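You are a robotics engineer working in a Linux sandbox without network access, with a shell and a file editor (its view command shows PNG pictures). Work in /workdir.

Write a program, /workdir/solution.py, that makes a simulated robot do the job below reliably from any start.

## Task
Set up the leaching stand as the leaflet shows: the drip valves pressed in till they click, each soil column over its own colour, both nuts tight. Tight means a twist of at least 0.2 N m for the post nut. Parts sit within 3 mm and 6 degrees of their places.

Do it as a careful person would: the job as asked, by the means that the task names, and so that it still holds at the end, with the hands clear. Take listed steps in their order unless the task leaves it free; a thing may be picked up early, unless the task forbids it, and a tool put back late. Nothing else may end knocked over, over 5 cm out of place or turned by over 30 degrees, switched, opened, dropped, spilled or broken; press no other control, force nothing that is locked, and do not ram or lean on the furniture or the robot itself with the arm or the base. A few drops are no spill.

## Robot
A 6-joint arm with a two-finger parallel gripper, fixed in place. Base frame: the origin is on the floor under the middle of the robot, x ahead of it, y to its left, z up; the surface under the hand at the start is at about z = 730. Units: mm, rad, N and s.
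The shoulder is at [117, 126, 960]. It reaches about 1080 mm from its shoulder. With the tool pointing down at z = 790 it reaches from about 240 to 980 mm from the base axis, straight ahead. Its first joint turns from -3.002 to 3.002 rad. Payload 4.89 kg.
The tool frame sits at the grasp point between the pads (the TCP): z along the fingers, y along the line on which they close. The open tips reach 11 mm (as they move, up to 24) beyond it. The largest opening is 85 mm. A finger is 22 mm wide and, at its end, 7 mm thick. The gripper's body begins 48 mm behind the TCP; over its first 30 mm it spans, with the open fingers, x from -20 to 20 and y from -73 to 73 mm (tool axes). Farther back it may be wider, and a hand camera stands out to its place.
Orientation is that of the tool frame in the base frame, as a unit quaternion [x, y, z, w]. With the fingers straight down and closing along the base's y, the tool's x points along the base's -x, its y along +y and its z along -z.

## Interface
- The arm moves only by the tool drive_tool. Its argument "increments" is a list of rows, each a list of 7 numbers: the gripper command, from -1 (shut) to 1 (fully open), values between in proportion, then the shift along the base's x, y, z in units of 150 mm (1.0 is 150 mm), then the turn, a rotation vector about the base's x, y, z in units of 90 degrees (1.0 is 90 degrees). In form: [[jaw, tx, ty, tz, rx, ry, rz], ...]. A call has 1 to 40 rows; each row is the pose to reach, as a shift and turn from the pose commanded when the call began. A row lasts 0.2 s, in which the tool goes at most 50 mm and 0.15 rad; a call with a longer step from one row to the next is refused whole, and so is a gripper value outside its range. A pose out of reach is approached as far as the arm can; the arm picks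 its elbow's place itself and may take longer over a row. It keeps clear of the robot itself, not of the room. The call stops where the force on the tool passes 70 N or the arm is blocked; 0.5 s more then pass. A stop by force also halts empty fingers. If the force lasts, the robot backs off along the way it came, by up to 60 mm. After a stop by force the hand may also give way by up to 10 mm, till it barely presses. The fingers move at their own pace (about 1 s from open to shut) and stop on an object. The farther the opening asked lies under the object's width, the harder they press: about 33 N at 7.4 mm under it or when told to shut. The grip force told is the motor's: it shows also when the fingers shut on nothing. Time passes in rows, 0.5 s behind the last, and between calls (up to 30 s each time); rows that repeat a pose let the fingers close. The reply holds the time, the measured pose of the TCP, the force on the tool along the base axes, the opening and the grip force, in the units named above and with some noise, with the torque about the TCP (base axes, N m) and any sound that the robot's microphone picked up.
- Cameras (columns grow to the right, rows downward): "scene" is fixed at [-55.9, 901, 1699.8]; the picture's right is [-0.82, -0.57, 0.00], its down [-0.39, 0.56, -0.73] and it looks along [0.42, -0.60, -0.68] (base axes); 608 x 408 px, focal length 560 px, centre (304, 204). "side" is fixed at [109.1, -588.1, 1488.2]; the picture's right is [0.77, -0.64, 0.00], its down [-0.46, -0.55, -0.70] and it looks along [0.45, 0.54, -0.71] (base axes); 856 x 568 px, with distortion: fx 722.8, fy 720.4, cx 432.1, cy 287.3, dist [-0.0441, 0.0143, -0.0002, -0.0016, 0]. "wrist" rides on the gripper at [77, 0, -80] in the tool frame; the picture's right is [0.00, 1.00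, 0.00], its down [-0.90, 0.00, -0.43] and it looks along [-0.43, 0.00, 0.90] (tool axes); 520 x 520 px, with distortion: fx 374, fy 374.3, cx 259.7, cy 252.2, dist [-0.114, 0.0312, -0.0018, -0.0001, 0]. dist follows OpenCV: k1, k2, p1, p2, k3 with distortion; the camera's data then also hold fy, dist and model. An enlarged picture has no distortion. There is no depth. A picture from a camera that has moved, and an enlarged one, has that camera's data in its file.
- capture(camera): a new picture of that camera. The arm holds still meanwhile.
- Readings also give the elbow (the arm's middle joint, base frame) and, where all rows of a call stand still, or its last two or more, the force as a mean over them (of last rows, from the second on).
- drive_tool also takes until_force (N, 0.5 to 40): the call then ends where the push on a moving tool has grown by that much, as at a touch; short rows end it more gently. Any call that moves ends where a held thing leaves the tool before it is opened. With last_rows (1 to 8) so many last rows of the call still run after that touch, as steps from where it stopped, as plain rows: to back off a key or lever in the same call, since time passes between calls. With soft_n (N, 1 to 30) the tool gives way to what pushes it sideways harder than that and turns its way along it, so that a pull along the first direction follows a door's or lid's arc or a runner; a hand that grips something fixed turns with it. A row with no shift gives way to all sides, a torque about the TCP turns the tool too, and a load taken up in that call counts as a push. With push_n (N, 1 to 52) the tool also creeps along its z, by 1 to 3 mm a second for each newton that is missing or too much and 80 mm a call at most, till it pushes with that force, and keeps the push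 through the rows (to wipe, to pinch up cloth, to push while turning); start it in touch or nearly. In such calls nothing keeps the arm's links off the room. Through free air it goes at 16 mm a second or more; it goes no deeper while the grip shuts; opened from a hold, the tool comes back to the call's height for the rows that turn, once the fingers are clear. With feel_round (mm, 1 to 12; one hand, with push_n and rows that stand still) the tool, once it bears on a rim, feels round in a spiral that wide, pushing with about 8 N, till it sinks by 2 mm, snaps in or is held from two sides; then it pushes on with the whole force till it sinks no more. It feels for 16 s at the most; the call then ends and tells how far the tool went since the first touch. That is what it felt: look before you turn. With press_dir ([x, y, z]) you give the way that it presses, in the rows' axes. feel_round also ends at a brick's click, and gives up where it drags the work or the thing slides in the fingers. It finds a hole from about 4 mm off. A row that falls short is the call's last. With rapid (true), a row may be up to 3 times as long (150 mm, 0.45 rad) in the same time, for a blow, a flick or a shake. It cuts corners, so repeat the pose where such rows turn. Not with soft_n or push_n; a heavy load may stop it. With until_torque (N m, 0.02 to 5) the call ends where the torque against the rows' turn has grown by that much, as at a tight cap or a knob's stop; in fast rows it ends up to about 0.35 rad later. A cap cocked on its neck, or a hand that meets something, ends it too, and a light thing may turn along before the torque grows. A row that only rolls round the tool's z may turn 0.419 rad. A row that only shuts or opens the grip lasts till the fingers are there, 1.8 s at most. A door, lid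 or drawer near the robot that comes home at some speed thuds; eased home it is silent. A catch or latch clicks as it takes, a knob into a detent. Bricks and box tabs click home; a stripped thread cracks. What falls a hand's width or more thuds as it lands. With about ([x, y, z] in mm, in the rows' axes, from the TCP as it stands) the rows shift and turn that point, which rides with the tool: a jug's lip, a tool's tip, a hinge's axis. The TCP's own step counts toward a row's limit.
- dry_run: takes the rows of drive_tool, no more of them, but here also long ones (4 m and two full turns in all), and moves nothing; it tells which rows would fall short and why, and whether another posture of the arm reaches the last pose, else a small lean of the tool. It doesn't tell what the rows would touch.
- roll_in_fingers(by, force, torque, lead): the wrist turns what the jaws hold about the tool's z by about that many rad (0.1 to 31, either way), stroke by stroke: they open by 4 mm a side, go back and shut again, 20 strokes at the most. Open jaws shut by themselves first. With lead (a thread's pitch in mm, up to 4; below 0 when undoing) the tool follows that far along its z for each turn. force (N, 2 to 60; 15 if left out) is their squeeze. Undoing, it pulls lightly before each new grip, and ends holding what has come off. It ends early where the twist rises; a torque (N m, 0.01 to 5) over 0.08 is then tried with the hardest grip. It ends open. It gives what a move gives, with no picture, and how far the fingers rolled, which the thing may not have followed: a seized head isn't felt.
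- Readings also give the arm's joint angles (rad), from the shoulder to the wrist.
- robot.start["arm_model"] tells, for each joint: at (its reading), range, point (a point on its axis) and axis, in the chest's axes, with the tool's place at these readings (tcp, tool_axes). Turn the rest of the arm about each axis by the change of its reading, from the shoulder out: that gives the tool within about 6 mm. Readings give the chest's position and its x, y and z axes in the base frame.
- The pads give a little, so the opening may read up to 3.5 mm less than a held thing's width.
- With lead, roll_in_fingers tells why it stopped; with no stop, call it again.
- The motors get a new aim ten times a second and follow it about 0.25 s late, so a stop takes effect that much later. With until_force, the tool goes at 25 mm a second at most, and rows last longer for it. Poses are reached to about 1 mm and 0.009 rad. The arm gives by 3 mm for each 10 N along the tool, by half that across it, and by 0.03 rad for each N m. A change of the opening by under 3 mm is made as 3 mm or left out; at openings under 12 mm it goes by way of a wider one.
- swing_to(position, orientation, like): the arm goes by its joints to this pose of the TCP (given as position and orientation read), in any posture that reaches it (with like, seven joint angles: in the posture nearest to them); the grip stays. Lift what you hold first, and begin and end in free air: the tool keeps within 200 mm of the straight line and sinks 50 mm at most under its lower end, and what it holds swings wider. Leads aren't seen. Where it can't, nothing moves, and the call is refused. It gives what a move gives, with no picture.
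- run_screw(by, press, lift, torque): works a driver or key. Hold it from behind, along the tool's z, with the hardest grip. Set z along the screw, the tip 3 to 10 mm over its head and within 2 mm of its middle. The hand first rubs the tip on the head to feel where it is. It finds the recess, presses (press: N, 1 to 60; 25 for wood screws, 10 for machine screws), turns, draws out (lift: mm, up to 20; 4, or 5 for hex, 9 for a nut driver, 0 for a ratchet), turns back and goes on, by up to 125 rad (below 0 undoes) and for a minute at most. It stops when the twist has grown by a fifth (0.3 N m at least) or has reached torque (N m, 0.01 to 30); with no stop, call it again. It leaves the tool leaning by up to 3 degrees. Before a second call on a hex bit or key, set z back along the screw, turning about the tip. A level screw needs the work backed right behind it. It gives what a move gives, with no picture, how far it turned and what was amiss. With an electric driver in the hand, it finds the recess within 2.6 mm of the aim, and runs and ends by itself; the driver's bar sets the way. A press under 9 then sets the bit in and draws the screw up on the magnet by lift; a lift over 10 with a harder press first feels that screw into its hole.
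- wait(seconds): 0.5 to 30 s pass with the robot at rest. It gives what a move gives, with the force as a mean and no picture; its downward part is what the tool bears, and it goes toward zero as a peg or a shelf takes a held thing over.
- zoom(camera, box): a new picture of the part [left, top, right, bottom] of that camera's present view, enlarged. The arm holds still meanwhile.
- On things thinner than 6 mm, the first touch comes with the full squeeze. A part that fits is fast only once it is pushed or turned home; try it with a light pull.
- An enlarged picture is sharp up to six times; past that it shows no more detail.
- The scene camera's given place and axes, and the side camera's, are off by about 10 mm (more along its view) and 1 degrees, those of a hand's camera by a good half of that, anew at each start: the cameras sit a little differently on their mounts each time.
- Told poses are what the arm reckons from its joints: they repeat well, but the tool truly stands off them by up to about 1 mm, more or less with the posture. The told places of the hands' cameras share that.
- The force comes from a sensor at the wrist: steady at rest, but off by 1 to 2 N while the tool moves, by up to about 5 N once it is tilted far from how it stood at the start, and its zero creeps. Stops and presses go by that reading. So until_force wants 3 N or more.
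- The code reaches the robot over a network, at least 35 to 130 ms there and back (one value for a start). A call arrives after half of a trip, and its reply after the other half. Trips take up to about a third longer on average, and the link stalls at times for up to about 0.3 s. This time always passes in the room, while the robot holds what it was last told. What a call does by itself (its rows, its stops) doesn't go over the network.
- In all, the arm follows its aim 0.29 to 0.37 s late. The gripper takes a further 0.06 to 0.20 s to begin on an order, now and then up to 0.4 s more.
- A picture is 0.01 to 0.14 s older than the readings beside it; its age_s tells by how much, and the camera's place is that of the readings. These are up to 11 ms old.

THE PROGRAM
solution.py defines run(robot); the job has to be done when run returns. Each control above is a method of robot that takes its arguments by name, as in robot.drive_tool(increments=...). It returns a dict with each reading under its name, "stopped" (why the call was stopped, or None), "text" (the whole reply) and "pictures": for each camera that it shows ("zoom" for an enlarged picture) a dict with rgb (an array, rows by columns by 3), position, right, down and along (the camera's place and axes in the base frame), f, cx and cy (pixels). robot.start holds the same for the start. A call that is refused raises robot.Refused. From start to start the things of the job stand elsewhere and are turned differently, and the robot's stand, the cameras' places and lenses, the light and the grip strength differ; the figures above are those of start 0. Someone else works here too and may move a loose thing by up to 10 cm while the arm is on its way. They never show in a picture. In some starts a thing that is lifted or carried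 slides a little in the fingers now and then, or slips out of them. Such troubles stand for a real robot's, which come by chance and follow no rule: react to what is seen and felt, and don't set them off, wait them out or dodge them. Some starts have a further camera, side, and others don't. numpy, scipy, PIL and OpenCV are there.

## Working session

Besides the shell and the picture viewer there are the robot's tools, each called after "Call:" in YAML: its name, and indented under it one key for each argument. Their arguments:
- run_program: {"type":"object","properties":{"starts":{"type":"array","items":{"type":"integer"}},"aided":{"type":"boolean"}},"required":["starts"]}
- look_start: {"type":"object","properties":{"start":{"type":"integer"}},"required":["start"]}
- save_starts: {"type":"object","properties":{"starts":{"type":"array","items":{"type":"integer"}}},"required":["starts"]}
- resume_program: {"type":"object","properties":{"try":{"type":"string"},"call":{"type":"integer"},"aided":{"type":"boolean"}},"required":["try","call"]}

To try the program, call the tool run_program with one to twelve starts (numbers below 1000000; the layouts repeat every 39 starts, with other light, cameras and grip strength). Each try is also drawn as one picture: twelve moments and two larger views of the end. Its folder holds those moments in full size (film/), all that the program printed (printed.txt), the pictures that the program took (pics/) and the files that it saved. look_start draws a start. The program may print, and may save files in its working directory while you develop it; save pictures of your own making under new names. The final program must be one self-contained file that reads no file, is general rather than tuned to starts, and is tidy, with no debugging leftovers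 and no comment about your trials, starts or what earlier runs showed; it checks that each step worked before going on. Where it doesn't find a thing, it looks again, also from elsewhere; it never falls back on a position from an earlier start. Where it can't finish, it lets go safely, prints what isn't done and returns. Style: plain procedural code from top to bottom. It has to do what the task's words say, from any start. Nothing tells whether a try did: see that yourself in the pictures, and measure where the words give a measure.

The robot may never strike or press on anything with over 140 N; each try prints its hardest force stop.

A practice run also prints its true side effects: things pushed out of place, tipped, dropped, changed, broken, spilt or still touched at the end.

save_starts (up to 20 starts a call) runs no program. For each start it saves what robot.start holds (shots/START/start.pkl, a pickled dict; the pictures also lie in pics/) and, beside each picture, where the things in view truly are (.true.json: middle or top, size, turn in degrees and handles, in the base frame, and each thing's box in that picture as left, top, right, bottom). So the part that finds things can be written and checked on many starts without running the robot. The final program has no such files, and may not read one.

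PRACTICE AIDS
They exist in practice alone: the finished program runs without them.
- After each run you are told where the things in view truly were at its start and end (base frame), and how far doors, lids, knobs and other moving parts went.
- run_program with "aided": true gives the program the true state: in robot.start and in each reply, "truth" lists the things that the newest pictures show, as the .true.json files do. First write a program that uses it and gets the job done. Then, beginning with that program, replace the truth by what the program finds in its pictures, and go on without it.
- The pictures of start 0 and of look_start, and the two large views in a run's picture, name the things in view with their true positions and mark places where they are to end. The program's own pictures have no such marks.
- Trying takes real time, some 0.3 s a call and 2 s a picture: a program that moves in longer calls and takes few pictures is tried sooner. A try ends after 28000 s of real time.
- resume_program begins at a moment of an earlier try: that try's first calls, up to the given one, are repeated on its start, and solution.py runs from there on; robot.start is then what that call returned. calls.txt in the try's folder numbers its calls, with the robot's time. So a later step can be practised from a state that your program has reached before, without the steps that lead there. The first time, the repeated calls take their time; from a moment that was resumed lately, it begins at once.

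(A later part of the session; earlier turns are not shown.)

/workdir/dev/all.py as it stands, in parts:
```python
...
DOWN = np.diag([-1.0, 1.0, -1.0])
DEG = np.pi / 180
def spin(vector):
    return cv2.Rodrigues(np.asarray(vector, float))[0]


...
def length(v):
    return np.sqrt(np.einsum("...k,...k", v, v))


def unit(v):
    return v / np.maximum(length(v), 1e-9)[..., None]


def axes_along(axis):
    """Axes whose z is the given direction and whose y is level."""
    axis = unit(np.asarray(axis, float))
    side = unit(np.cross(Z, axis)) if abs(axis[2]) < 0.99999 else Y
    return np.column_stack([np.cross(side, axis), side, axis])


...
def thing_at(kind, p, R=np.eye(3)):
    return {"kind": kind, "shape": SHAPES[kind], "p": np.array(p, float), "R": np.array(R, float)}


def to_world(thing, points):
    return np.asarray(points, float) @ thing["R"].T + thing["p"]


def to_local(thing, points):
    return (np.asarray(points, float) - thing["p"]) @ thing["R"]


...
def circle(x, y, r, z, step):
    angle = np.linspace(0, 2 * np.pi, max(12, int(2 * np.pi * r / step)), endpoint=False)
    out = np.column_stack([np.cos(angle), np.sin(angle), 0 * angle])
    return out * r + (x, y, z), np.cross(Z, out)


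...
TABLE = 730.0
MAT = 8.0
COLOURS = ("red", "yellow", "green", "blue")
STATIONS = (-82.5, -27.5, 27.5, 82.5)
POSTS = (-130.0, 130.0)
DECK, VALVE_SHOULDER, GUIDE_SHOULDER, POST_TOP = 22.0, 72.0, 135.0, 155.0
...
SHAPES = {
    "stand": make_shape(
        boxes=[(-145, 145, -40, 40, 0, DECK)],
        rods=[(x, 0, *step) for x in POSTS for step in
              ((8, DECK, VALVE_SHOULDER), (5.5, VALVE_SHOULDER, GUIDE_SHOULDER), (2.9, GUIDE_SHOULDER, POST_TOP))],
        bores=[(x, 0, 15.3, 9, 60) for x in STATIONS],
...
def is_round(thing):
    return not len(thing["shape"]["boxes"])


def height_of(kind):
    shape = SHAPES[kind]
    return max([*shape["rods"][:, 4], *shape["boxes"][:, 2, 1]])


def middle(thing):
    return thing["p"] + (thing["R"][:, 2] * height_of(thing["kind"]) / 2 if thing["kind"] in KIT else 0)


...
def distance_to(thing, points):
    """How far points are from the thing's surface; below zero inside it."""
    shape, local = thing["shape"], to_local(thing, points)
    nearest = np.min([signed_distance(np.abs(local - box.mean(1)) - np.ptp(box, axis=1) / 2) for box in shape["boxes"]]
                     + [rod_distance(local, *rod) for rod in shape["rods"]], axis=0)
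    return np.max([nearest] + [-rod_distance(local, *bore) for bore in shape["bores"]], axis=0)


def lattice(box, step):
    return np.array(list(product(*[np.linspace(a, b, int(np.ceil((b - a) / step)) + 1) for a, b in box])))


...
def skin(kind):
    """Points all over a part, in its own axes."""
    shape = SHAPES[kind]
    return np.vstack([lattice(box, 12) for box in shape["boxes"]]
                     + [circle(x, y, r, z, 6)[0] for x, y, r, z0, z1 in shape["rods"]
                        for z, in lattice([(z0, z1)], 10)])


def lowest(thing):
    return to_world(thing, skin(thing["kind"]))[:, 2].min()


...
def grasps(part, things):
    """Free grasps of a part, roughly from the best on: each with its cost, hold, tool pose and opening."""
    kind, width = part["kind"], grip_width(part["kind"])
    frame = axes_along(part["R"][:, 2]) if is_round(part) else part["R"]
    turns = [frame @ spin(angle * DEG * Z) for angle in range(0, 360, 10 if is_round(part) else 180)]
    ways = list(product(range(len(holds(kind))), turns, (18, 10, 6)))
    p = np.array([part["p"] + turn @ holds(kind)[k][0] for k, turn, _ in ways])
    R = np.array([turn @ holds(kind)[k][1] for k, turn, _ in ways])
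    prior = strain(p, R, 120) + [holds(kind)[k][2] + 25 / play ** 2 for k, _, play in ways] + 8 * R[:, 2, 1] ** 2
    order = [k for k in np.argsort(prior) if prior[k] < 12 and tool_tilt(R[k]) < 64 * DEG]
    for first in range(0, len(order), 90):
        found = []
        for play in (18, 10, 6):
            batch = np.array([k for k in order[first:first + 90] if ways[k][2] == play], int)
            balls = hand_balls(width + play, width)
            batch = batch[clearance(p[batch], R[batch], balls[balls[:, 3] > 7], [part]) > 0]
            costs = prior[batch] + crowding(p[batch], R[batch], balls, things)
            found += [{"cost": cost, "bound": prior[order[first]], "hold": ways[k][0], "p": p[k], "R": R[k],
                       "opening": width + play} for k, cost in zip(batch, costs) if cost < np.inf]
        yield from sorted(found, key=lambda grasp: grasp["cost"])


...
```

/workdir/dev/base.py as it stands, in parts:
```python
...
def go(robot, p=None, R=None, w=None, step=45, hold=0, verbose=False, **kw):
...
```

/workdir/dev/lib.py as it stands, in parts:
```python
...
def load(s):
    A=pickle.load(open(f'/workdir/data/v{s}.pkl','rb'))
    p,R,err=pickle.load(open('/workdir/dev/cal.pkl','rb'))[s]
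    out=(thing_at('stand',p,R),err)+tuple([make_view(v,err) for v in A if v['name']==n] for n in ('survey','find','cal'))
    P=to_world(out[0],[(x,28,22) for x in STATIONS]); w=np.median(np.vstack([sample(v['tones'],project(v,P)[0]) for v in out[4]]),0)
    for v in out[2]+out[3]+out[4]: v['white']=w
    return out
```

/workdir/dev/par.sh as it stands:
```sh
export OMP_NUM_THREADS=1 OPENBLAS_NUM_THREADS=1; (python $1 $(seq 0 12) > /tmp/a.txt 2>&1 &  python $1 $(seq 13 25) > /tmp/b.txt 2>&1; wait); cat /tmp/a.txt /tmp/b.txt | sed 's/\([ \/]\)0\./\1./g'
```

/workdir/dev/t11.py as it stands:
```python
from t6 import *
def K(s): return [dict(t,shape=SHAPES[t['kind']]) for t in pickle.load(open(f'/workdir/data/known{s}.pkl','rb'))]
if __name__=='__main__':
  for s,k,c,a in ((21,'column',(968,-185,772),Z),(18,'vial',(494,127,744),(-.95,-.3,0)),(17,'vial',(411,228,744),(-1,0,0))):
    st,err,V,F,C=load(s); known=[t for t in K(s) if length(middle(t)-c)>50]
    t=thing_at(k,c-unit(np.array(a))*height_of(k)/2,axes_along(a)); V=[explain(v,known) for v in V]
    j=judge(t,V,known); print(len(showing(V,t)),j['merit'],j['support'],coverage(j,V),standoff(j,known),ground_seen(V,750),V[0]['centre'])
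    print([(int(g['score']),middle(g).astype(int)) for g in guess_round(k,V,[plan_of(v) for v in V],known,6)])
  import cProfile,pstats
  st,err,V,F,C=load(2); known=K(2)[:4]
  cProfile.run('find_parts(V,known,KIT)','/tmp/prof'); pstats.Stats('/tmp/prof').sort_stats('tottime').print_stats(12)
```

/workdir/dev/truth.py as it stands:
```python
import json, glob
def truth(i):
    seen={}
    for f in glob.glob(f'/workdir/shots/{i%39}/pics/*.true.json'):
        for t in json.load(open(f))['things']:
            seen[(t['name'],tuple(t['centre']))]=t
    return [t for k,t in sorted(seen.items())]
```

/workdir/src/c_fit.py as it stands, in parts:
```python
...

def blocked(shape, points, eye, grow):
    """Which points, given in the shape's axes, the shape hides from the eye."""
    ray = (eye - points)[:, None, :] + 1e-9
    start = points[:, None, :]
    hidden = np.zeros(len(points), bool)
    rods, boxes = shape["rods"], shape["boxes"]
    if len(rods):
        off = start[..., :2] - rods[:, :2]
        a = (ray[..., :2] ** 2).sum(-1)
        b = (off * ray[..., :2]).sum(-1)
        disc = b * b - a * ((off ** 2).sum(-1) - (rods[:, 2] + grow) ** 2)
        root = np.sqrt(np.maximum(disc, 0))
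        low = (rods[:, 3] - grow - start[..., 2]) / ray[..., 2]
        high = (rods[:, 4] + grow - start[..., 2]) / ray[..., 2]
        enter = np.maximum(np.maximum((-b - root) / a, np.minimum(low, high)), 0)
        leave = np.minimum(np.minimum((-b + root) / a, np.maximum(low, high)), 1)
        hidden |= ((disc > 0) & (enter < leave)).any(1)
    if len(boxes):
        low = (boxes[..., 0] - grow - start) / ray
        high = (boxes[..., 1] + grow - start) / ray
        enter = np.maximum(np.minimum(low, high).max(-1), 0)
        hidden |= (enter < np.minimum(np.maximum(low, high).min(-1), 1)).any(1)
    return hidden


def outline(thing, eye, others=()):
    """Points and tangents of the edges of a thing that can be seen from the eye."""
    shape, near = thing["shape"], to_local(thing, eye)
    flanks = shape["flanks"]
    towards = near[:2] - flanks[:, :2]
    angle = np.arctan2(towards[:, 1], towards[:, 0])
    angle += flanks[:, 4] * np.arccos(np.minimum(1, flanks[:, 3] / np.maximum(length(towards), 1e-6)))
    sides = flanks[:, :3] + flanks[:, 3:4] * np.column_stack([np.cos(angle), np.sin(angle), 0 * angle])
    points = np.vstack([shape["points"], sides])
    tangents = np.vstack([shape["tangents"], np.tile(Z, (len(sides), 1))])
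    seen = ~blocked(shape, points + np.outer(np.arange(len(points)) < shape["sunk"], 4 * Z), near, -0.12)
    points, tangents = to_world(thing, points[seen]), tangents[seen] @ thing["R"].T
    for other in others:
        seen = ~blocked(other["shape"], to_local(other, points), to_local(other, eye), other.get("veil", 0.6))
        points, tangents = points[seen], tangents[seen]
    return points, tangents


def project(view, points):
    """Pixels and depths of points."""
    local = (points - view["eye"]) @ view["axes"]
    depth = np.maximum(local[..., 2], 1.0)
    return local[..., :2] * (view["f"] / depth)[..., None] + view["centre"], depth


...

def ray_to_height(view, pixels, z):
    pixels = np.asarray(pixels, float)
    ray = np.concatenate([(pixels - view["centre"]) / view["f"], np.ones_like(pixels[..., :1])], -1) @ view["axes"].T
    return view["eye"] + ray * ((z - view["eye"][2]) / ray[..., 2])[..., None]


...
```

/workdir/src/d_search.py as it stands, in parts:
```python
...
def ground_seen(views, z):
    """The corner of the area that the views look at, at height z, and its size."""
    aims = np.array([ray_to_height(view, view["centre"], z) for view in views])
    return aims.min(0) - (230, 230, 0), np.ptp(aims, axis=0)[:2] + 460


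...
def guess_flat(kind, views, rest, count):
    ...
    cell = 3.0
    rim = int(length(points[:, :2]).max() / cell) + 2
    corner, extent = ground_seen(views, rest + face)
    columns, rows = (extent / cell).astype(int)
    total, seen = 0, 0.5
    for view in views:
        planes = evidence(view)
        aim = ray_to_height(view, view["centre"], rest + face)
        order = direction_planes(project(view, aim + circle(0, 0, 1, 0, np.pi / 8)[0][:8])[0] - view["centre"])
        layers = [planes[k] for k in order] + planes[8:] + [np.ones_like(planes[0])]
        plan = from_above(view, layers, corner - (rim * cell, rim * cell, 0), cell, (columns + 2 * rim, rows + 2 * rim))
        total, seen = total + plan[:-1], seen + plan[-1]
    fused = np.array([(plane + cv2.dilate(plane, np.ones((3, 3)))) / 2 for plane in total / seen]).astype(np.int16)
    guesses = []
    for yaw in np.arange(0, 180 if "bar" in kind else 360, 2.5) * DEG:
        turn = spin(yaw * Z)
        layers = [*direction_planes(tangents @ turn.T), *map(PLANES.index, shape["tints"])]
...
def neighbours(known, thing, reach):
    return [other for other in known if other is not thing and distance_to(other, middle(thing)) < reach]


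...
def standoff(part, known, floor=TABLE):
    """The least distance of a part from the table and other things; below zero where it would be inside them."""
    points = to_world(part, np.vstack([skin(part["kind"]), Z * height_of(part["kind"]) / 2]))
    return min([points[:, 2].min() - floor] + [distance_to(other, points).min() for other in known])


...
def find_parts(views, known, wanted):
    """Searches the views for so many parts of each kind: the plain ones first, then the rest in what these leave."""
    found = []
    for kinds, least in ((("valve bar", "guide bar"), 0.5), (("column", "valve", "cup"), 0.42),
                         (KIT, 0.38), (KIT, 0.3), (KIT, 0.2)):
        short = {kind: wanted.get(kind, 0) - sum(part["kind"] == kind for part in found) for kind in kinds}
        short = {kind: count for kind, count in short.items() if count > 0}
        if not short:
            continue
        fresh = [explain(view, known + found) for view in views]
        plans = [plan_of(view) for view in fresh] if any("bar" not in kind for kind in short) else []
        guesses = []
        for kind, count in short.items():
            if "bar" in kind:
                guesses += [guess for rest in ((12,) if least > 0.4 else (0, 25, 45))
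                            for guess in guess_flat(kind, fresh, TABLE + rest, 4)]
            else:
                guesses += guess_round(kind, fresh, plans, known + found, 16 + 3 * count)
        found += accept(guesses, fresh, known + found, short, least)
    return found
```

View /workdir/pics/m.png

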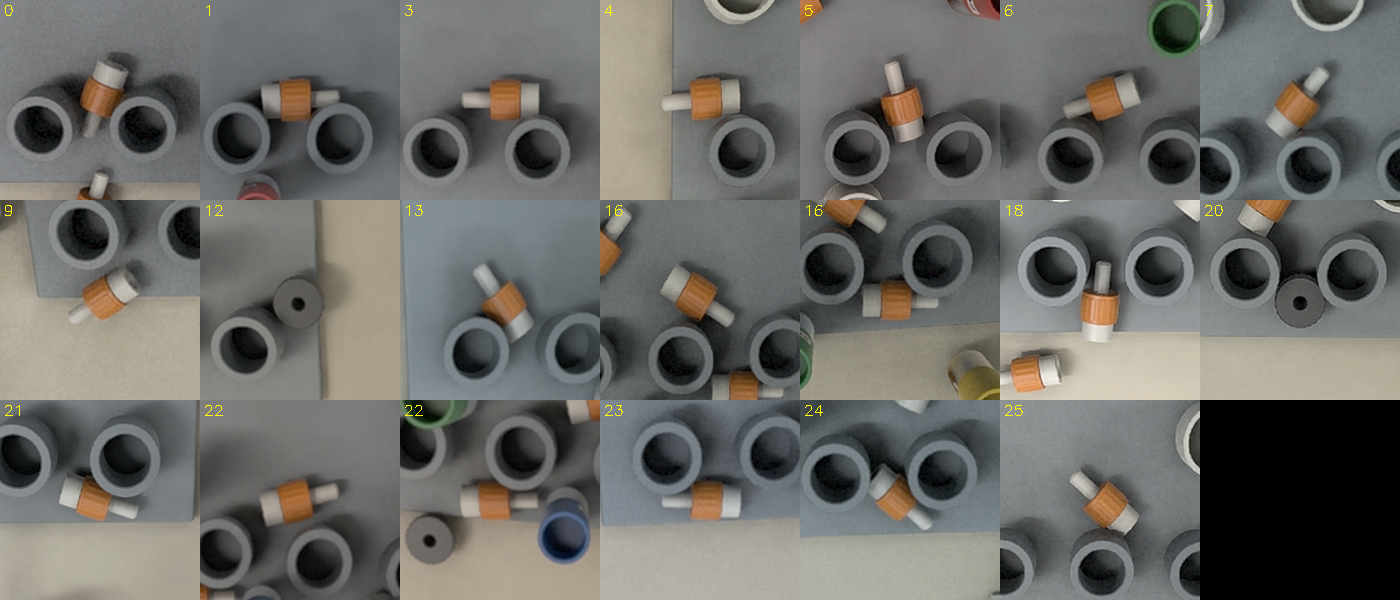

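```bash
cd /workdir && cp -r src src_old && python - <<'E'
import re
s=open('src/c_fit.py').read()
a=s.index('def blocked('); b=s.index('def outline(')
s=s[:a]+'''def crossings(shape, starts, rays, grow):
    """How far along rays, given in the shape's axes, they enter and leave each piece; one that misses leaves first."""
    start, ray = starts[:, None, :], rays[:, None, :] + 1e-7
    rods, boxes = shape["rods"], shape["boxes"]
    off = start[..., :2] - rods[:, :2]
    a = (ray[..., :2] ** 2).sum(-1)
    b = (off * ray[..., :2]).sum(-1)
    root = np.sqrt(np.maximum(b * b - a * ((off ** 2).sum(-1) - (rods[:, 2] + grow) ** 2), 0))
    bottom = (rods[:, 3] - grow - start[..., 2]) / ray[..., 2]
    top = (rods[:, 4] + grow - start[..., 2]) / ray[..., 2]
    enter = np.maximum((-b - root) / a, np.minimum(bottom, top))
    leave = np.minimum((-b + root) / a, np.maximum(bottom, top))
    if not len(boxes):
        return enter, leave
    low, high = (boxes[..., 0] - grow - start) / ray, (boxes[..., 1] + grow - start) / ray
    return np.hstack([enter, np.minimum(low, high).max(-1)]), np.hstack([leave, np.maximum(low, high).min(-1)])


def blocked(shape, points, eye, grow):
    """Which points, given in the shape's axes, the shape hides from the eye."""
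    enter, leave = crossings(shape, points, eye - points, grow)
    return (np.maximum(enter, 0) < np.minimum(leave, 1)).any(1)


'''+s[b:]
s=s.replace('''def ray_to_height(view, pixels, z):
    pixels = np.asarray(pixels, float)
    ray = np.concatenate([(pixels - view["centre"]) / view["f"], np.ones_like(pixels[..., :1])], -1) @ view["axes"].T
    return view["eye"] + ray * ((z - view["eye"][2]) / ray[..., 2])[..., None]
''','''def aim_of(view, z):
    """The point at height z that the middle of the picture shows."""
    ray = view["axes"] @ np.r_[np.array(view["rgb"].shape[1::-1]) / 2 - view["centre"], view["f"]]
    return view["eye"] + ray * (z - view["eye"][2]) / ray[2]
''')
open('src/c_fit.py','w').write(s)
s=open('src/d_search.py').read()
s=s.replace('ray_to_height(view, view["centre"], ','aim_of(view, ')
s=s.replace('[0][:8])[0] - view["centre"])','[0][:8])[0] - project(view, aim)[0])')
open('src/d_search.py','w').write(s)
E
grep -n ray_to_height src/*.py
cat > src/e_reach.py <<'E'
# ---------------------------------------------------------------- the arm, the hand and the room that they need

ARM_BASE = np.array([60.0, 0.0, 960.0])
UPPER_ARM, FOREARM, WRIST_ASIDE, WRIST_LINK, HAND_LENGTH = 425.0, 392.0, 134.0, 100.0, 242.0
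JOINT_RANGES = np.array([(-2.0, 2.0), (-1.2, 1.8), (0.3, 2.72), (-0.9, 4.55), (0.35, 2.8), (-2.97, 2.97)])
CAMERA_PLACE = np.array([77.0, 0.0, -80.0])
CAMERA_AXES = np.array([[0, 1, 0], [-0.9027, 0, -0.4303], [-0.4303, 0, 0.9027]]).T
GROUND_CORNER, GROUND_SIZE = np.array([100, -800]), np.array([1200, 1600])
MARGINS = (1, 2, 4, 8, 16, 60)
ROOMY, WIDE, ARM_WIDE = 3, 4, 5


def posture(p, R):
    """For tool poses: the joint angles, their least margin to the ends of their ranges, and points along the arm."""
    p, R = np.reshape(p, (-1, 3)), np.reshape(R, (-1, 3, 3))
    tool_x, tool_z = R[..., 0], R[..., 2]
    wrist = p - HAND_LENGTH * tool_z - ARM_BASE
    base = np.arctan2(wrist[:, 1], wrist[:, 0]) - np.arcsin(WRIST_ASIDE / np.maximum(length(wrist[:, :2]), 135))
    ahead = np.column_stack([np.cos(base), np.sin(base), 0 * base])
    aside = np.cross(Z, ahead)
    pitch = np.arctan2(-(tool_z * ahead).sum(1), -tool_z[:, 2])
    link = np.cos(pitch)[:, None] * ahead - np.outer(np.sin(pitch), Z)
    knuckle = wrist - WRIST_LINK * link
    out, up = (knuckle * ahead).sum(1), knuckle[:, 2]
    bend = np.arccos(((out ** 2 + up ** 2 - UPPER_ARM ** 2 - FOREARM ** 2) / (2 * UPPER_ARM * FOREARM)).clip(-1, 1))
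    lift = np.arctan2(out, up) - np.arctan2(FOREARM * np.sin(bend), UPPER_ARM + FOREARM * np.cos(bend))
    swing = np.arccos((tool_z * aside).sum(1).clip(-1, 1))
    roll = np.arctan2((tool_x * np.cross(link, tool_z)).sum(1), -(tool_x * link).sum(1))
    joints = np.column_stack([base, lift, bend, lift + bend - pitch, swing, roll])
    margin = np.minimum(joints - JOINT_RANGES[:, 0], JOINT_RANGES[:, 1] - joints).min(1)
    elbow = UPPER_ARM * (np.sin(lift)[:, None] * ahead + np.outer(np.cos(lift), Z))
    chain = [elbow, knuckle - WRIST_ASIDE * aside, knuckle, wrist]
    points = [a + share * (b - a) for a, b in zip(chain, chain[1:]) for share in (0.5, 0.75, 1.0)]
    return joints, margin, np.stack(points, 1) + ARM_BASE


def tool_poses(joints):
    """The tool's places and axes for rows of joint angles."""
    base, lift, bend, wrist, swing, roll = joints.T[..., None]
    ahead = np.cos(base) * X + np.sin(base) * Y
    aside = np.cross(Z, ahead)
    link = np.cos(lift + bend - wrist) * ahead - np.sin(lift + bend - wrist) * Z
    tool_z = np.cos(swing) * aside + np.sin(swing) * np.cross(aside, link)
    tool_x = np.sin(roll) * np.cross(link, tool_z) - np.cos(roll) * link
    p = ARM_BASE + WRIST_ASIDE * aside + WRIST_LINK * link + HAND_LENGTH * tool_z
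    for size, angle in ((UPPER_ARM, lift), (FOREARM, lift + bend)):
        p = p + size * (np.sin(angle) * ahead + np.cos(angle) * Z)
    return p, np.stack([tool_x, np.cross(tool_z, tool_x), tool_z], -1)


def tool_tilt(R):
    return np.arccos((-R[..., 2, 2]).clip(-1, 1))


def strain(p, R, headroom):
    """A cost of tool poses for leaning and for nearing the arm's limits, there and so far above."""
    margin = np.minimum(posture(p, R)[1], posture(p + headroom * Z, R)[1])
    cost = (tool_tilt(R) / (45 * DEG)) ** 2 + np.maximum(0.25 - margin, 0) * 4
    return np.where(margin > 0.06, cost, np.inf)


def tip_reach(width):
    """How far the fingertips reach beyond the grasp point at this opening."""
    return np.sqrt(57.5 ** 2 - (width / 2 - 5.7) ** 2) - 33


def finger_boxes(width):
    """The pads, their backs, the knuckles and the links at this opening, in the tool's axes."""
    half, tip = width / 2, tip_reach(width)
    boxes = [(11, half, half + 7.5, tip - 38, tip), (8, half + 7, half + 13.5, tip - 42, tip - 6),
             (14.5, half + 2, half + 30, tip - 60, tip - 41), (19.5, 0, 55 + half / 3, -105, min(tip - 58, -44))]
    return np.reshape([(-x, x, *sorted((side * y0, side * y1)), z0, z1)
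                       for x, y0, y1, z0, z1 in boxes for side in (-1, 1)], (-1, 3, 2))


@lru_cache(None)
def hand_points(opening, shut):
    """Points all over the hand and the room that its pads sweep as they shut to the given width.
    The fourth column is the first of the margins that suits a point's spacing."""
    boxes = finger_boxes(opening)
    boxes[:2, 2, 1] = tip_reach(shut)
    boxes[0, 1, 1], boxes[1, 1, 0] = -shut / 2, shut / 2
    fine = np.vstack([lattice(box, step) for box, step in zip(boxes, (5.5, 5.5, 7.5, 7.5))])
    body = [(-32, 32, -40, 40, -105, -78), (-55, -28, -24, 24, -125, -82), (69, 97, -14, 14, -109, -79),
            (40, 70, -12, 12, -126, -98)]
    coarse = np.vstack([lattice(box, 15) for box in [*boxes[4:], *np.reshape(body, (-1, 3, 2))]]
                       + [circle(0, 0, 39 if z > -170 else 45, z, 15)[0] for z in range(-220, -100, 15)])
    return np.vstack([np.insert(fine, 3, 0, 1), np.insert(coarse, 3, ROOMY, 1)])


@lru_cache(80)
def tops_of(kind, place, axes):
    """The cells of the ground under a thing, and the height of its top over each."""
    thing = thing_at(kind, place, np.reshape(axes, (3, 3)))
    corners = to_world(thing, skin(kind))[:, :2] - GROUND_CORNER
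    low, high = np.clip([corners.min(0) - 2, corners.max(0) + 3], 0, GROUND_SIZE).astype(int)
    cells = np.mgrid[low[0]:high[0], low[1]:high[1]].reshape(2, -1)
    starts = to_local(thing, np.insert(cells.T + GROUND_CORNER, 2, 0, 1))
    enter, leave = crossings(thing["shape"], starts, thing["R"][2:], 0)
    return tuple(cells), np.where(enter < leave, leave, 0).max(1)


def relief(things, floor=TABLE):
    """Maps of the height of what is highest over each mm of the table, widened by each of the margins."""
    maps = np.full((len(MARGINS), *GROUND_SIZE), floor, np.float32)
    for thing in things:
        cells, tops = tops_of(thing["kind"], tuple(thing["p"]), tuple(thing["R"].flat))
        maps[-1][cells] = np.maximum(maps[-1][cells], tops)
    for level, more in enumerate(np.diff([0, *MARGINS])):
        form = cv2.MORPH_RECT if level == ARM_WIDE else cv2.MORPH_ELLIPSE
        maps[level] = cv2.dilate(maps[level - 1], cv2.getStructuringElement(form, (2 * more + 1, 2 * more + 1)))
    return maps


def height_over(maps, level, points):
    cells = (points[..., :2] - (GROUND_CORNER - 0.5)).astype(int).clip(0, GROUND_SIZE - 1)
    return points[..., 2] - maps[level, cells[..., 0], cells[..., 1]]


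def air_under(p, R, hand, maps, level):
    """For tool poses: how far the hand could sink before it meets the map of the given margin, or the arm its map."""
    points = hand[:, :3] @ R.transpose(0, 2, 1) + p[:, None]
    gaps = height_over(maps, np.maximum(level, hand[:, 3].astype(int)), points) - hand[:, 3]
    return np.minimum(gaps.min(1), height_over(maps, ARM_WIDE, posture(p, R)[2]).min(1) - MARGINS[ARM_WIDE])


def crowding(p, R, hand, maps):
    """A cost of tool poses for coming near things, there or on the way straight down to them."""
    costs, free = np.full(len(p), np.inf), np.arange(len(p))
    for points, level, cost in ((hand[hand[:, 2] > 5], 0, np.inf), (hand, 0, 4), (hand, 1, 2), (hand, 2, 0.6), (hand, 3, 0)):
        free = free[air_under(p[free], R[free], points, maps, level) > 1.0]
        costs[free] = cost
    return costs


E
cat > src/f_plan.py <<'E'
# ---------------------------------------------------------------- plans for grasping, releasing and pushing

# For round parts: the radius and the span along the axis of what the pads take, and how far down the pads may reach.
GRIPS = {"vial": (15, 2, 55, (17, 23, 29, 35, 41)), "valve": (10, 16, 32, (8, 10.5, 13, 16.5, 20, 24)),
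         "nut": (13.4, 5, 15, (-3, 0, 3)), "column": (12, 8, 83, (20, 35, 48, 54, 60, 66)),
         "cup": (18, 10, 40, (5, 11, 17, 23))}
# The height of each part's origin on the stand, and the heights over that at which it enters and at which it is let go.
SEATS = {"vial": (9, 13, 0), "valve bar": (VALVE_SHOULDER, 83, 0), "valve": (68, 16, 8.5),
         "guide bar": (GUIDE_SHOULDER, 20, 0), "nut": (145, 10, 5.5), "column": (102, 43, 0), "cup": (175, 10, 0)}
STROKE = 24.0


def seat_of(stand, kind, x, raised=0.0):
    return dict(thing_at(kind, to_world(stand, (x, 0, SEATS[kind][0] + raised)), stand["R"]), station=x, cost=0.0)


def grip_width(kind):
    return 2 * GRIPS[kind][0] if kind in GRIPS else np.ptp(SHAPES[kind]["boxes"][0, 1])


def turns_of(thing):
    """The axes in which a part looks as it does now."""
    return np.array([thing["R"] @ spin(angle * DEG * Z) for angle in range(0, 360, 10 if is_round(thing) else 180)])


@lru_cache(None)
def holds(kind):
    """Ways to hold a part: the tool's places and axes in the part's axes, and a cost for how insecure each is."""
    tip = tip_reach(grip_width(kind))
    if kind not in GRIPS:
        ways = [((x, 0, tip + low), DOWN, abs(x) / 20 + max(low, 0) / 3)
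                for x in (0, -15, 15, -30, 30, -55, 55) for low in (-2.5, 0, 2, 4)]
        return [np.array(column) for column in zip(*ways)]
    radius, bottom, top, lows = GRIPS[kind]
    pad = np.array([(x, 0, z) for x in (-11, 11) for z in (tip - 38, tip)])
    line = np.outer(np.arange(bottom + 0.25, top, 0.5), Z)
    palm = lattice([(-20, 20), (0, 0), (-60, -41)], 4)
    ways = []
    for slant, low in product(np.arange(-165, 181, 15) * DEG, lows):
        R = spin(slant * Y) @ DOWN
        corners = pad @ R.T
        forward = 1 if R[0, 2] > 0 else -1
        centred = 11 * abs(np.cos(slant)) + 13 * abs(np.sin(slant))
        for beyond in sorted({min(centred, limit) for limit in (radius - 5, radius - 2.8, centred)}):
            along = low - corners[:, 2].min() if abs(slant) < 110 * DEG else top + bottom - low - corners[:, 2].max()
            p = np.array([forward * (beyond - (forward * corners[:, 0]).max()), 0, along])
            touch = (line - p) @ R
            contact = 0.5 * np.sum((np.abs(touch[:, 0]) < 11) & (touch[:, 2] < tip) & (touch[:, 2] > tip - 38))
            share = contact / min(top - bottom, 26)
            if share > 0.45 and distance_to(thing_at(kind, 0 * Z), p + palm @ R.T).min() > 0:
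                ways.append((p, R, 3 * max(1 - share, 0) + 0.25 * max(9 - beyond, 0) + 0.002 * (top - low)))
    return [np.array(column) for column in zip(*ways)]


def grasps(part, maps):
    """Free grasps of a part, roughly from the best on: each with its cost, hold, tool pose and opening."""
    width = grip_width(part["kind"])
    places, axes, insecurity = holds(part["kind"])
    turns = turns_of(dict(part, R=axes_along(part["R"][:, 2])) if is_round(part) else part)
    hold, turn, play = np.reshape(np.meshgrid(range(len(places)), range(len(turns)), (18, 11, 7)), (3, -1))
    p, R = part["p"] + (turns[turn] @ places[hold, :, None])[..., 0], turns[turn] @ axes[hold]
    askew = np.abs(R[:, 2, 1])
    prior = strain(p, R, 120) + insecurity[hold] + 40 / play ** 2 + 12 * askew ** 2
    prior[(tool_tilt(R) > 64 * DEG) | (askew * 2 * width > play)] = np.inf
    order = np.argsort(prior)[:np.isfinite(prior).sum()]
    for first in range(0, len(order), 120):
        batch, found = order[first:first + 120], []
        for opening in width + np.unique(play):
            some = batch[width + play[batch] == opening]
            costs = prior[some] + crowding(p[some], R[some], hand_points(opening, width), maps)
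            found += [{"cost": cost, "bound": prior[batch[0]], "hold": hold[k], "p": p[k], "R": R[k], "opening": opening}
                      for k, cost in zip(some, costs) if cost < np.inf]
        yield from sorted(found, key=lambda grasp: grasp["cost"])


def best_release(place, axes, goals, maps):
    """The best tool pose that brings a part to one of the goals, given the tool's place and axes in the part's axes."""
    width = grip_width(goals[0]["kind"])
    turns = np.array([turns_of(goal) for goal in goals])
    owner = np.repeat(range(len(goals)), turns.shape[1])
    p = np.array([goal["p"] for goal in goals])[owner] + np.vstack(turns @ place)
    R = np.vstack(turns @ axes)
    prior = strain(p, R, 110) + np.array([goal["cost"] for goal in goals])[owner]
    batch = np.flatnonzero(np.isfinite(prior) & (tool_tilt(R) < 80 * DEG) & (np.abs(R[:, 2, 1]) < 0.1))
    best = {"cost": np.inf}
    for play in (14, 7) if len(batch) else ():
        costs = prior[batch] + 15 / play ** 2 + crowding(p[batch], R[batch], hand_points(width + play, width), maps)
        if costs.min() < best["cost"]:
            k = batch[costs.argmin()]
            best = {"cost": costs.min(), "p": p[k], "R": R[k], "opening": width + play, "goal": goals[owner[k]]}
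    return best


def plan_move(part, goals, maps):
    """The best grasp of a part together with its release at one of the goals, and their cost."""
    places, axes, _ = holds(part["kind"])
    best, releases = {"cost": np.inf}, {}
    for grasp in grasps(part, maps) if goals else ():
        if grasp["bound"] + 0.15 > best["cost"]:
            break
        hold = grasp["hold"]
        if grasp["cost"] + 0.15 < best["cost"]:
            if hold not in releases:
                releases[hold] = best_release(places[hold], axes[hold], goals, maps)
            if grasp["cost"] + releases[hold]["cost"] < best["cost"]:
                best = {"cost": grasp["cost"] + releases[hold]["cost"], "grasp": grasp, "release": releases[hold]}
    return best


def open_ground(maps, places, reach):
    """For places on level ground: how far, up to the reach, nothing stands higher round them."""
    radii = np.arange(8.0, reach, 8)
    clear = [(height_over(maps, ROOMY, places[:, None] + circle(0, 0, r, MAT + 1, 12)[0]) > 0).all(1) for r in radii]
    return 8.0 * np.cumprod(clear, axis=0).sum(0)


def resting_places(kind, mats, maps):
    """Poses on free patches of the mats, or of the table between them, in which a part is easily taken up again."""
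    corners = np.vstack([to_world(mat, lattice(mat["shape"]["boxes"][0], 400)) for mat in mats])
    spots = lattice([*zip(corners.min(0)[:2] + 60, corners.max(0)[:2] - 45), (0, 0)], 15)
    floors = -height_over(maps, 0, spots[:, None] + lattice([(-40, 40), (-40, 40), (0, 0)], 8))
    spots[:, 2] = floors.max(1)
    spots = spots[(np.ptp(floors, axis=1) < 1) & (spots[:, 2] < TABLE + MAT + 1)]
    costs = (150 - open_ground(maps, spots, 150)) / 40 + np.abs(length(spots[:, :2]) - 660) / 120
    goals = []
    for _ in range(min(3, len(spots))):
        spot, cost = spots[costs.argmin()], costs.min()
        costs[length(spots - spot) < 70] += 9
        if kind in ("vial", "cup", "nut"):
            goals.append(dict(thing_at(kind, spot), cost=cost))
        for turn in np.arange(-150, 181, 30) * DEG if kind in GRIPS else ():
            axis = spin(turn * Z) @ unit(-spot * (1, 1, 0))
            place = spot + GRIPS[kind][0] * Z - axis * height_of(kind) / 2
            goals.append(dict(thing_at(kind, place, axes_along(axis)), cost=cost + 3 + 0.4 * turn ** 2))
    return goals


def plan_push(part, things, maps):
    """A level stroke of one finger that pushes a hemmed-in part toward open ground."""
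    best, floor = {"cost": np.inf}, lowest(part)
    body = to_world(part, skin(part["kind"])) - middle(part)
    near = neighbours(things, part, 90)
    for way in circle(0, 0, 1, 0, np.pi / 24)[0]:
        scrape = -min(standoff(dict(part, p=part["p"] + way * gone + 3 * Z), near) for gone in (4, 8, 16, STROKE, 36))
        if scrape > 4:
            continue
        aside, start = np.cross(Z, way), middle(part) * (1, 1, 0) + floor * Z
        prior = max(scrape, 0) / 2 - open_ground(maps, start[None] + STROKE * way, 48)[0] / 8
        for opening in (14, 41, 70):
            ways = list(product(np.arange(-12, 12.1, 1.5), (-1, 1), (-1, 1), (3, 10)))
            lanes = np.array([lane for lane, *_ in ways])
            rear = np.where(np.abs(body @ aside - lanes[:, None]) < 10, body @ way, 0).min(1)
            p = np.array([start + (lane + finger * (opening / 2 + 4)) * aside + (tip_reach(opening) + rise) * Z
                          for lane, finger, _, rise in ways]) + np.outer(rear - 15, way)
            R = np.array([np.column_stack([facing * way, -facing * aside, -Z]) for _, _, facing, _ in ways])
            costs = prior + strain(p, R, 120) + (lanes / 9) ** 2 + [rise / 7 for *_, rise in ways]
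            worst = np.zeros(len(ways))
            for gone in np.linspace(0, STROKE + 4, 5):
                free = np.flatnonzero(costs + worst < best["cost"])
                worst[free] = np.maximum(worst[free], crowding(p[free] + gone * way, R[free], hand_points(opening, opening), maps))
            k = (costs + worst).argmin()
            if costs[k] + worst[k] < best["cost"]:
                best = {"cost": costs[k] + worst[k], "p": p[k], "R": R[k], "opening": opening, "way": way}
    return best


E
cd dev && cat > t13.py <<'E'
from t11 import *
ORDER=(('vial',STATIONS),('valve bar',(0,)),('valve',STATIONS),('guide bar',(0,)),('nut',POSTS),('column',STATIONS),('cup',STATIONS))
for s in map(int,sys.argv[1:]):
    W=K(s); st=W[0]; msg='%d:'%s; t00=time.time(); mats=[t for t in W if 'mat' in t['kind']]
    for kind,xs in ORDER:
        xs=list(xs); parts=sorted([t for t in W if t['kind']==kind],key=lambda t:t['R'][2,2]); fails=0
        while parts:
            t=parts.pop(0); others=[o for o in W if o is not t]; maps=relief(others)
            X_=[STATIONS[COLOURS.index(t['colour'])]] if kind=='column' else xs
            t0=time.time(); pl=plan_move(t,[seat_of(st,kind,x,SEATS[kind][2]) for x in X_],maps)
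            if pl['cost']>99 and fails<len(parts): parts.append(t); fails+=1; continue
            fails=0
            if pl['cost']>99:
                r=plan_move(t,resting_places(kind,mats,maps),maps); x=X_[0]
                if r['cost']<99: how='relay%.1f/%.1f'%(r['grasp']['cost'],r['release']['cost'])
                else:
                    q=plan_push(t,others,maps); how='push%.1f'%q['cost']
                    if next(grasps(t,relief(W[:4])),None): how+=' BLOCKER'
                msg+=' [%s %s %s %ds]'%(kind,middle(t).astype(int),how,time.time()-t0)
            else:
                g,r=pl['grasp'],pl['release']; x=r['goal']['station']
                if g['cost']+r['cost']>6.5: msg+=' (%s %.1f/%d %.1f/%d)'%(kind,g['cost'],tool_tilt(g['R'])/DEG,r['cost'],tool_tilt(r['R'])/DEG)
            if x in xs: xs.remove(x)
            W=others+[seat_of(st,kind,x)]
    print(msg,int(time.time()-t00),flush=True)
E
python - <<'E'
from lib import *
q=np.random.uniform(JOINT_RANGES[:,0],JOINT_RANGES[:,1],(5,6)); q[:,1]=.3;q[:,2]=1.8;q[:,3]=2.3
print(abs(posture(*tool_poses(q))[0]-q).max(), len(hand_points(40,20)))
E
OMP_NUM_THREADS=1 timeout 500 python t13.py 0 1
```

```text
8.881784197001252e-16 1264
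0: [vial [743 344 743] relay0.6/5.0 1s] [valve [ 646 -277  747] push0.7 1s] 12
1: [vial [731 256 744] relay0.6/5.2 3s] [valve [ 441 -206  746] relay0.6/4.2 0s] [valve [ 641 -292  746] push1.8 2s] 13
```

```bash
cd /workdir/dev && bash par.sh t13.py
```

```text
0: [vial [743 344 743] relay0.6/5.0 2s] [valve [ 646 -277  747] push0.7 3s] 18
1: [vial [731 256 744] relay0.6/5.2 3s] [valve [ 441 -206  746] relay0.6/4.2 1s] [valve [ 641 -292  746] push1.8 3s] 17
2: [cup [ 948 -103  746] relay0.6/3.9 2s] 14
3: [valve [ 734 -292  747] push-0.5 3s] 14
4: [valve [ 635 -404  746] push-1.9 3s] 14
5: [valve [ 790 -141  740] push-1.3 BLOCKER 2s] [valve [ 714 -253  747] push-0.6 2s] 15
6: [valve [ 497 -302  746] push-3.0 BLOCKER 2s] [valve [ 528 -290  747] relay3.0/3.5 1s] [valve [ 682 -311  746] push-0.3 3s] [cup [ 788 -183  747] relay5.2/4.4 0s] 21
7: (valve 5.7/31 1.9/59) [valve [410 -53 747] push-2.6 BLOCKER 1s] [valve [ 625 -181  747] push-1.6 1s] 10
8: [vial [881 272 743] push1.9 BLOCKER 1s] [vial [777 139 743] relay0.7/5.2 1s] (valve 4.0/17 2.9/75) [valve [ 812 -435  739] relay2.2/3.8 1s] [valve [ 533 -342  738] push-0.6 2s] [column [ 909 -297  740] relay2.6/3.7 0s] 13
9: [valve [ 848 -331  746] push-2.7 1s] [valve [ 680 -245  746] push1.5 BLOCKER 1s] [column [843 -71 740] relay2.3/4.1 0s] 14
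10: [valve [ 484 -254  747] push-1.0 3s] [valve [ 425 -196  747] relay1.2/3.7 2s] [valve [ 494 -405  746] relay0.6/3.7 1s] 14
11: [vial [621 303 743] relay0.7/4.9 2s] [valve [705 -57 747] relay0.9/4.6 0s] 17
12: (valve 6.6/19 2.9/75) [valve [ 683 -231  747] push-2.6 1s] 7
13: [valve [ 682 -392  746] push0.1 2s] 13
14: [valve [ 622 -353  747] push-2.6 3s] [valve [ 648 -155  747] push-1.7 1s] 16
15: [vial [802 259 743] relay0.6/3.9 5s] [valve [ 881 -316  738] relay3.0/3.9 0s] [valve [ 859 -166  740] relay4.4/4.1 0s] 18
16: [valve [ 667 -188  747] push0.5 3s] [valve [ 715 -159  746] push2.5 2s] 21
17: [vial [314 -35 747] relay1.0/4.9 3s] [valve [ 560 -190  747] relay5.1/4.0 0s] 18
18: (valve 6.3/15 2.9/75) 9
19: [vial [827 358 744] relay0.7/4.7 0s] [valve [747 -50 738] relay4.1/3.8 0s] 12
20: (valve 6.0/31 1.9/59) [nut [ 676 -198  745] push0.5 3s] 13
21: [valve [ 885 -132  746] push0.9 2s] [valve [ 936 -259  739] push-1.2 BLOCKER 2s] [valve [886 -53 739] push0.1 2s] 18
22: [valve [ 712 -282  747] push0.3 3s] [valve [ 765 -340  746] push4.1 2s] 18
23: [valve [ 668 -113  746] relay1.4/3.8 1s] [valve [ 742 -254  746] push-0.5 2s] 17
24: [vial [390 203 744] relay0.7/4.1 3s] [valve [ 682 -228  746] push0.7 2s] [valve [ 501 -246  747] push-0.5 2s] 17
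25: [vial [702 171 744] relay0.6/4.5 2s] (valve 3.7/19 2.9/75) [valve [ 634 -329  747] push-2.5 1s] [valve [ 807 -213  741] relay2.8/4.5 0s] [valve [ 726 -273  747] push-1.6 1s] 14
```

```bash
cd /workdir/dev && python - <<'E'
from lib import *
st,err,V,F,C=load(2)
print(st['p'])
for v in F+V[:20]: print(v['f'].__round__(0),v['centre'],(v['eye']-st['p']).round(),(aim_of(v,750)-st['p']).round(),v['axes'][:,2])
print(truth(0)[:3])
E
cat truth.py; ls ../runs; cat ../runs/013_start0/printed.txt | head -30; head -c 1500 ../shots/0/pics/*wrist.true.json
```

```text
[739.76  82.38 730.01]
429.0 [259.4 313.4] [-257. -104.  485.] [-97. -98.  20.] [ 0.44  0.01 -0.9 ]
429.0 [259.4 313.4] [-256.   56.  485.] [-97.  61.  20.] [ 0.44  0.01 -0.9 ]
569.0 [259.3 411.3] [-190.  428.  405.] [-115.  433.   20.] [ 0.44  0.01 -0.9 ]
569.0 [259.3 411.3] [-100.  428.  395.] [ 15. 432.  20.] [ 0.53  0.01 -0.85]
569.0 [259.3 411.3] [-46. 428. 365.] [141. 433.  20.] [ 0.69  0.01 -0.73]
569.0 [259.3 411.3] [ -9. 288. 382.] [142. 293.  20.] [ 0.61  0.01 -0.79]
569.0 [259.3 411.3] [-59. 288. 405.] [ 16. 291.  20.] [ 0.44  0.01 -0.9 ]
569.0 [259.3 411.3] [-190.  288.  405.] [-114.  295.   20.] [ 0.44  0.01 -0.9 ]
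569.0 [259.3 411.3] [-189.  148.  405.] [-115.  152.   20.] [ 0.44  0.01 -0.9 ]
569.0 [259.3 411.3] [-60. 149. 405.] [ 17. 152.  20.] [ 0.44  0.01 -0.9 ]
569.0 [259.3 411.3] [ 31. 148. 396.] [143. 153.  20.] [ 0.52  0.01 -0.85]
569.0 [259.3 411.3] [ 70.  -2. 405.] [147.   3.  20.] [ 0.44  0.01 -0.9 ]
569.0 [259.3 411.3] [  71. -152.  405.] [ 145. -148.   20.] [ 0.43  0.01 -0.9 ]
569.0 [259.3 411.3] [ -60. -152.  405.] [  16. -147.   20.] [ 0.44  0.01 -0.9 ]
569.0 [259.3 411.3] [-190. -152.  405.] [-114. -147.   20.] [ 0.44  0.01 -0.9 ]
569.0 [259.3 411.3] [-190. -292.  405.] [-113. -288.   20.] [ 0.44  0.01 -0.9 ]
569.0 [259.3 411.3] [ -59. -291.  406.] [  17. -287.   20.] [ 0.44  0.01 -0.9 ]
569.0 [259.3 411.3] [  31. -292.  395.] [ 144. -287.   20.] [ 0.52  0.01 -0.85]
569.0 [259.3 411.3] [  -9. -432.  382.] [ 142. -427.   20.] [ 0.61  0.01 -0.79]
569.0 [259.3 411.3] [ -60. -433.  405.] [  17. -428.   20.] [ 0.44  0.01 -0.9 ]
569.0 [259.3 411.3] [-189. -431.  406.] [-114. -428.   20.] [ 0.44  0.01 -0.9 ]
[{'name': 'blue soil column', 'centre': [704.0, -155.0, 772.0], 'size': [24.0, 24.0, 83.0], 'yaw': 160.0, 'tilt': 0, 'foot_top_z': [730.0, 813.0], 'box': [302, 124, 310, 151]}, {'name': 'collecting vial', 'centre': [465.0, 316.0, 765.0], 'size': [30.0, 30.0, 55.0], 'yaw': 14.0, 'tilt': 0, 'foot_top_z': [738.0, 793.0], 'box': [261, 271, 276, 297]}, {'name': 'collecting vial', 'centre': [537.0, 319.0, 765.0], 'size': [30.0, 30.0, 55.0], 'yaw': 46.0, 'tilt': 0, 'foot_top_z': [738.0, 793.0], 'box': [234, 258, 250, 284]}]
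import json, glob
def truth(i):
    seen={}
    for f in glob.glob(f'/workdir/shots/{i%39}/pics/*.true.json'):
        for t in json.load(open(f))['things']:
            seen[(t['name'],tuple(t['centre']))]=t
    return [t for k,t in sorted(seen.items())]
003_start0
004_start0
005_start0
006_start0
007_start0
007_start11
007_start22
007_start25
007_start6
007_start8
008_start1
008_start10
008_start12
008_start13
008_start2
008_start3
008_start4
008_start5
008_start7
008_start9
009_start14
009_start15
009_start16
009_start17
009_start18
009_start19
009_start20
009_start21
009_start23
009_start24
010_start0
011_start0
012_start0
013_start0
014_start0
t76.2 p[496.7, 68.6, 838.7] F[-1.5, 0.7, 0.1] T[-0.02, -0.16, 0.11] w36.0 g0.0 mean force: [-1.75, 0.89, -0.05]
pre [0.02 0.02 6.36] 0.5674075640749882
  t83.0 p[506.7, 53.8, 872.8] F[-0.1, -0.4, 2.8] T[0.0, -0.1, 0.01] w0.0 g22.4 mean force: [0.05, 0.0, 2.5]
  t84.2 p[507.1, 53.4, 870.4] F[-0.1, -0.5, 4.4] T[-0.05, -0.02, 0.01] w0.0 g23.4 mean force: [-0.07, -0.36, 4.52]
  t85.5 p[506.7, 53.3, 869.9] F[0.4, -0.2, 8.2] T[-0.04, -0.04, 0.01] w0.0 g23.2 mean force: [0.5, -0.16, 8.21]
  t86.7 p[507.0, 54.0, 869.4] F[0.4, -2.2, 13.1] T[-0.09, -0.07, 0.01] w0.0 g23.1 mean force: [0.48, -1.97, 13.05]
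  t88.0 p[507.3, 53.4, 868.1] F[0.0, -2.1, 21.6] T[-0.15, 0.01, 0.03] w0.0 g23.0 mean force: [0.07, -2.17, 21.43]
  t89.2 p[507.0, 53.4, 864.0] F[1.5, -4.4, 21.6] T[-0.22, -0.1, 0.03] w0.0 g23.4 mean force: [1.44, -4.11, 21.41] | heard: snap
  t90.4 p[507.1, 53.5, 864.0] F[1.6, -5.2, 24.3] T[-0.33, -0.17, 0.01] w0.0 g23.2 mean force: [1.19, -4.37, 24.73]
  t91.7 p[506.9, 53.4, 863.9] F[1.9, -4.1, 31.6] T[-0.25, -0.19, 0.0] w0.0 g23.1 mean force: [2.19, -3.94, 31.73]
  t92.9 p[506.9, 53.6, 863.9] F[1.2, -5.0, 44.1] T[-0.29, -0.08, 0.01] w0.0 g23.3 mean force: [0.96, -4.96, 43.97]
post [ 0.02  0.01 -3.44] 0.4990058681873203
[540.54 479.04 744.43] [0.04 0.   1.82] 0.7682127437576143
grip t111.7 p[539.6, 479.1, 764.4] F[-0.1, -0.1, 2.0] T[0.0, 0.16, 0.04] w40.0 g32.9 mean force: [0.07, 0.34, 0.73]
lifted t114.9 p[541.0, 479.0, 950.2] F[-0.3, 0.3, -1.2] T[-0.03, -0.06, 0.0] w40.0 g32.4 mean force: [-0.5, 0.07, -0.58]
[530.09  66.66 884.39]
in t121.7 p[530.6, 66.7, 884.3] F[-0.2, 0.4, 0.7] T[-0.05, -0.04, -0.01] w40.0 g32.5 stopped in row 9: the force on the tool changed by as much as was asked; the commanded pose now lies on the row's line, as far along as the tool got
in t122.9 p[530.6, 66.8, 884.3] F[-0.2, 1.1, 2.8] T[-0.19, 0.26, -0.09] w40.0 g32.5 stopped in row 2: the force on the tool changed by as much as was asked; the commanded pose now lies on the row's line, as far along as the tool got
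in t124.3 p[530.6, 66.7, 884.4] F[0.0, 0.1, 0.4] T[0.03, -0.08, 0.03] w40.0 g32.3 stopped in row 2: the force on the tool changed by as much as was asked; the commanded pose now lies on the row's line, as far along as the tool got
grip t135.2 p[448.2, -140.2, 764.6] F[0.0, 0.8, -0.1] T[-0.1, 0.0, 0.03] w26.4 g33.1 mean force: [0.11, 0.47, -0.27]
lifted t138.2 p[447.9, -140.2, 950.5] F[-0.3, 0.1, -0.6] T[0.0, -0.07, 0.0] w26.4 g33.0 mean force: [-0.62, 0.72, 0.11]
refit [-0.97 -0.15  2.17] [-0.02  3.09  0.  ] 0.5702086085538381
[-0.48  0.33 28.77] [417.41   2.55 913.19]
  t142.5 p[417.5, 1.5, 920.2] F[-0.1, 0.6, 0.2] T[-0.06, -0.03, 0.01] w26.4 g33.1 mean force: [-0.19, 0.38, 0.03]
  t143.7 p[417.5, 1.6, 918.0] F[-0.3, 0.4, 0.3] T[-0.05, -0.04, 0.0] w26.4 g32.9 mean force: [-0.2, 0.35, 0.27]
  t144.9 p[417.5, 1.7, 915.9] F[-0.5, -0.3, 0.2] T[0.05, -0.07, 0.01] w26.4 g32.3 mean force: [-0.25, -0.02, 0.36]
  t146.2 p[417.5, 1.7, 915.9] F[-0.1, -0.1, 0.3] T[0.03, -0.01, 0.01] w26.4 g33.3 mean force: [-0.3, -0.05, 0.29]
  t147.4 p[417.1, 1.8, 912.8] F[-0.4, -0.1, 0.1] T[0.02, -0.05, 0.0] w26.4 g32.6 mean force: [-0.16, 0.05, 0.05]
  t148.7 p[417.1, 1.8, 912.8] F[-0.1, 0.2, 0.1] T[-0.01, -0.01, 0.0] w26.4 g32.9 mean force: [-0.21, 0.04, 0.15]
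  t149.9 p[418.7, 1.5, 911.1] F[0.5, 0.1, 1.8] T[-0.02, -0.02, 0.01] w26.4 g32.6 mean force: [0.22, -0.03, 1.28]
{"time_s": 0.0, "things": [{"name": "leaching stand", "centre": [531.0, 67.0, 807.0], "size": [290.0, 80.0, 155.0], "yaw": 29.0, "tilt": 0, "foot_top_z": [730.0, 885.0], "box": [276, 21, 508, 407]}, {"name": "collecting vial", "centre": [465.0, 316.0, 765.0], "size": [30.0, 30.0, 55.0], "yaw": 14.0, "tilt": 0, "foot_top_z": [738.0, 793.0]}, {"name": "collecting vial", "centre": [537.0, 319.0, 765.0], "size": [30.0, 30.0, 55.0], "yaw": 46.0, "tilt": 0, "foot_top_z": [738.0, 793.0]}, {"name": "collecting vial", "centre": [743.0, 344.0, 745.0], "size": [30.0, 30.0, 55.0], "yaw": 96.0, "tilt": 91, "foot_top_z": [729.0, 760.0]}, {"name": "collecting vial", "centre": [618.0, 275.0, 765.0], "size": [30.0, 30.0, 55.0], "yaw": -165.0, "tilt": 0, "foot_top_z": [738.0, 793.0]}, {"name": "valve bar", "centre": [543.0, 409.0, 751.0], "size": [290.0, 36.0, 12.0], "yaw": 2.0, "tilt": 0, "foot_top_z": [745.0, 757.0]}, {"name": "guide bar", "centre": [541.0, 479.0, 750.0], "size": [290.0, 40.0, 10.0], "yaw": 2.0, "tilt": 0, "foot_top_z": [745.0, 755.0]}, {"name": "red soil column", "centre": [526.0, -317.0, 779.0], "size": [24.0, 24.0, 83.0], "yaw": 156.0, "tilt": 0, "foot_top_z": [738.0, 821.0], "box": [-22, 200, -14, 223]}, {"name": "reservoir cup", "centre": [447.0, -221.0, 758.0], "size": [36.0, 36.0, 40.0], "yaw": -97.0, "tilt": 0, "foot_top_z": [738.0, 778.0], "box": [7, 91, 73, 145]}, {"name": "yellow soil column", "centre": [446.0, -286.0, 779.0], "size": [24.0, 24.0, 83.0], "yaw": -1
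```

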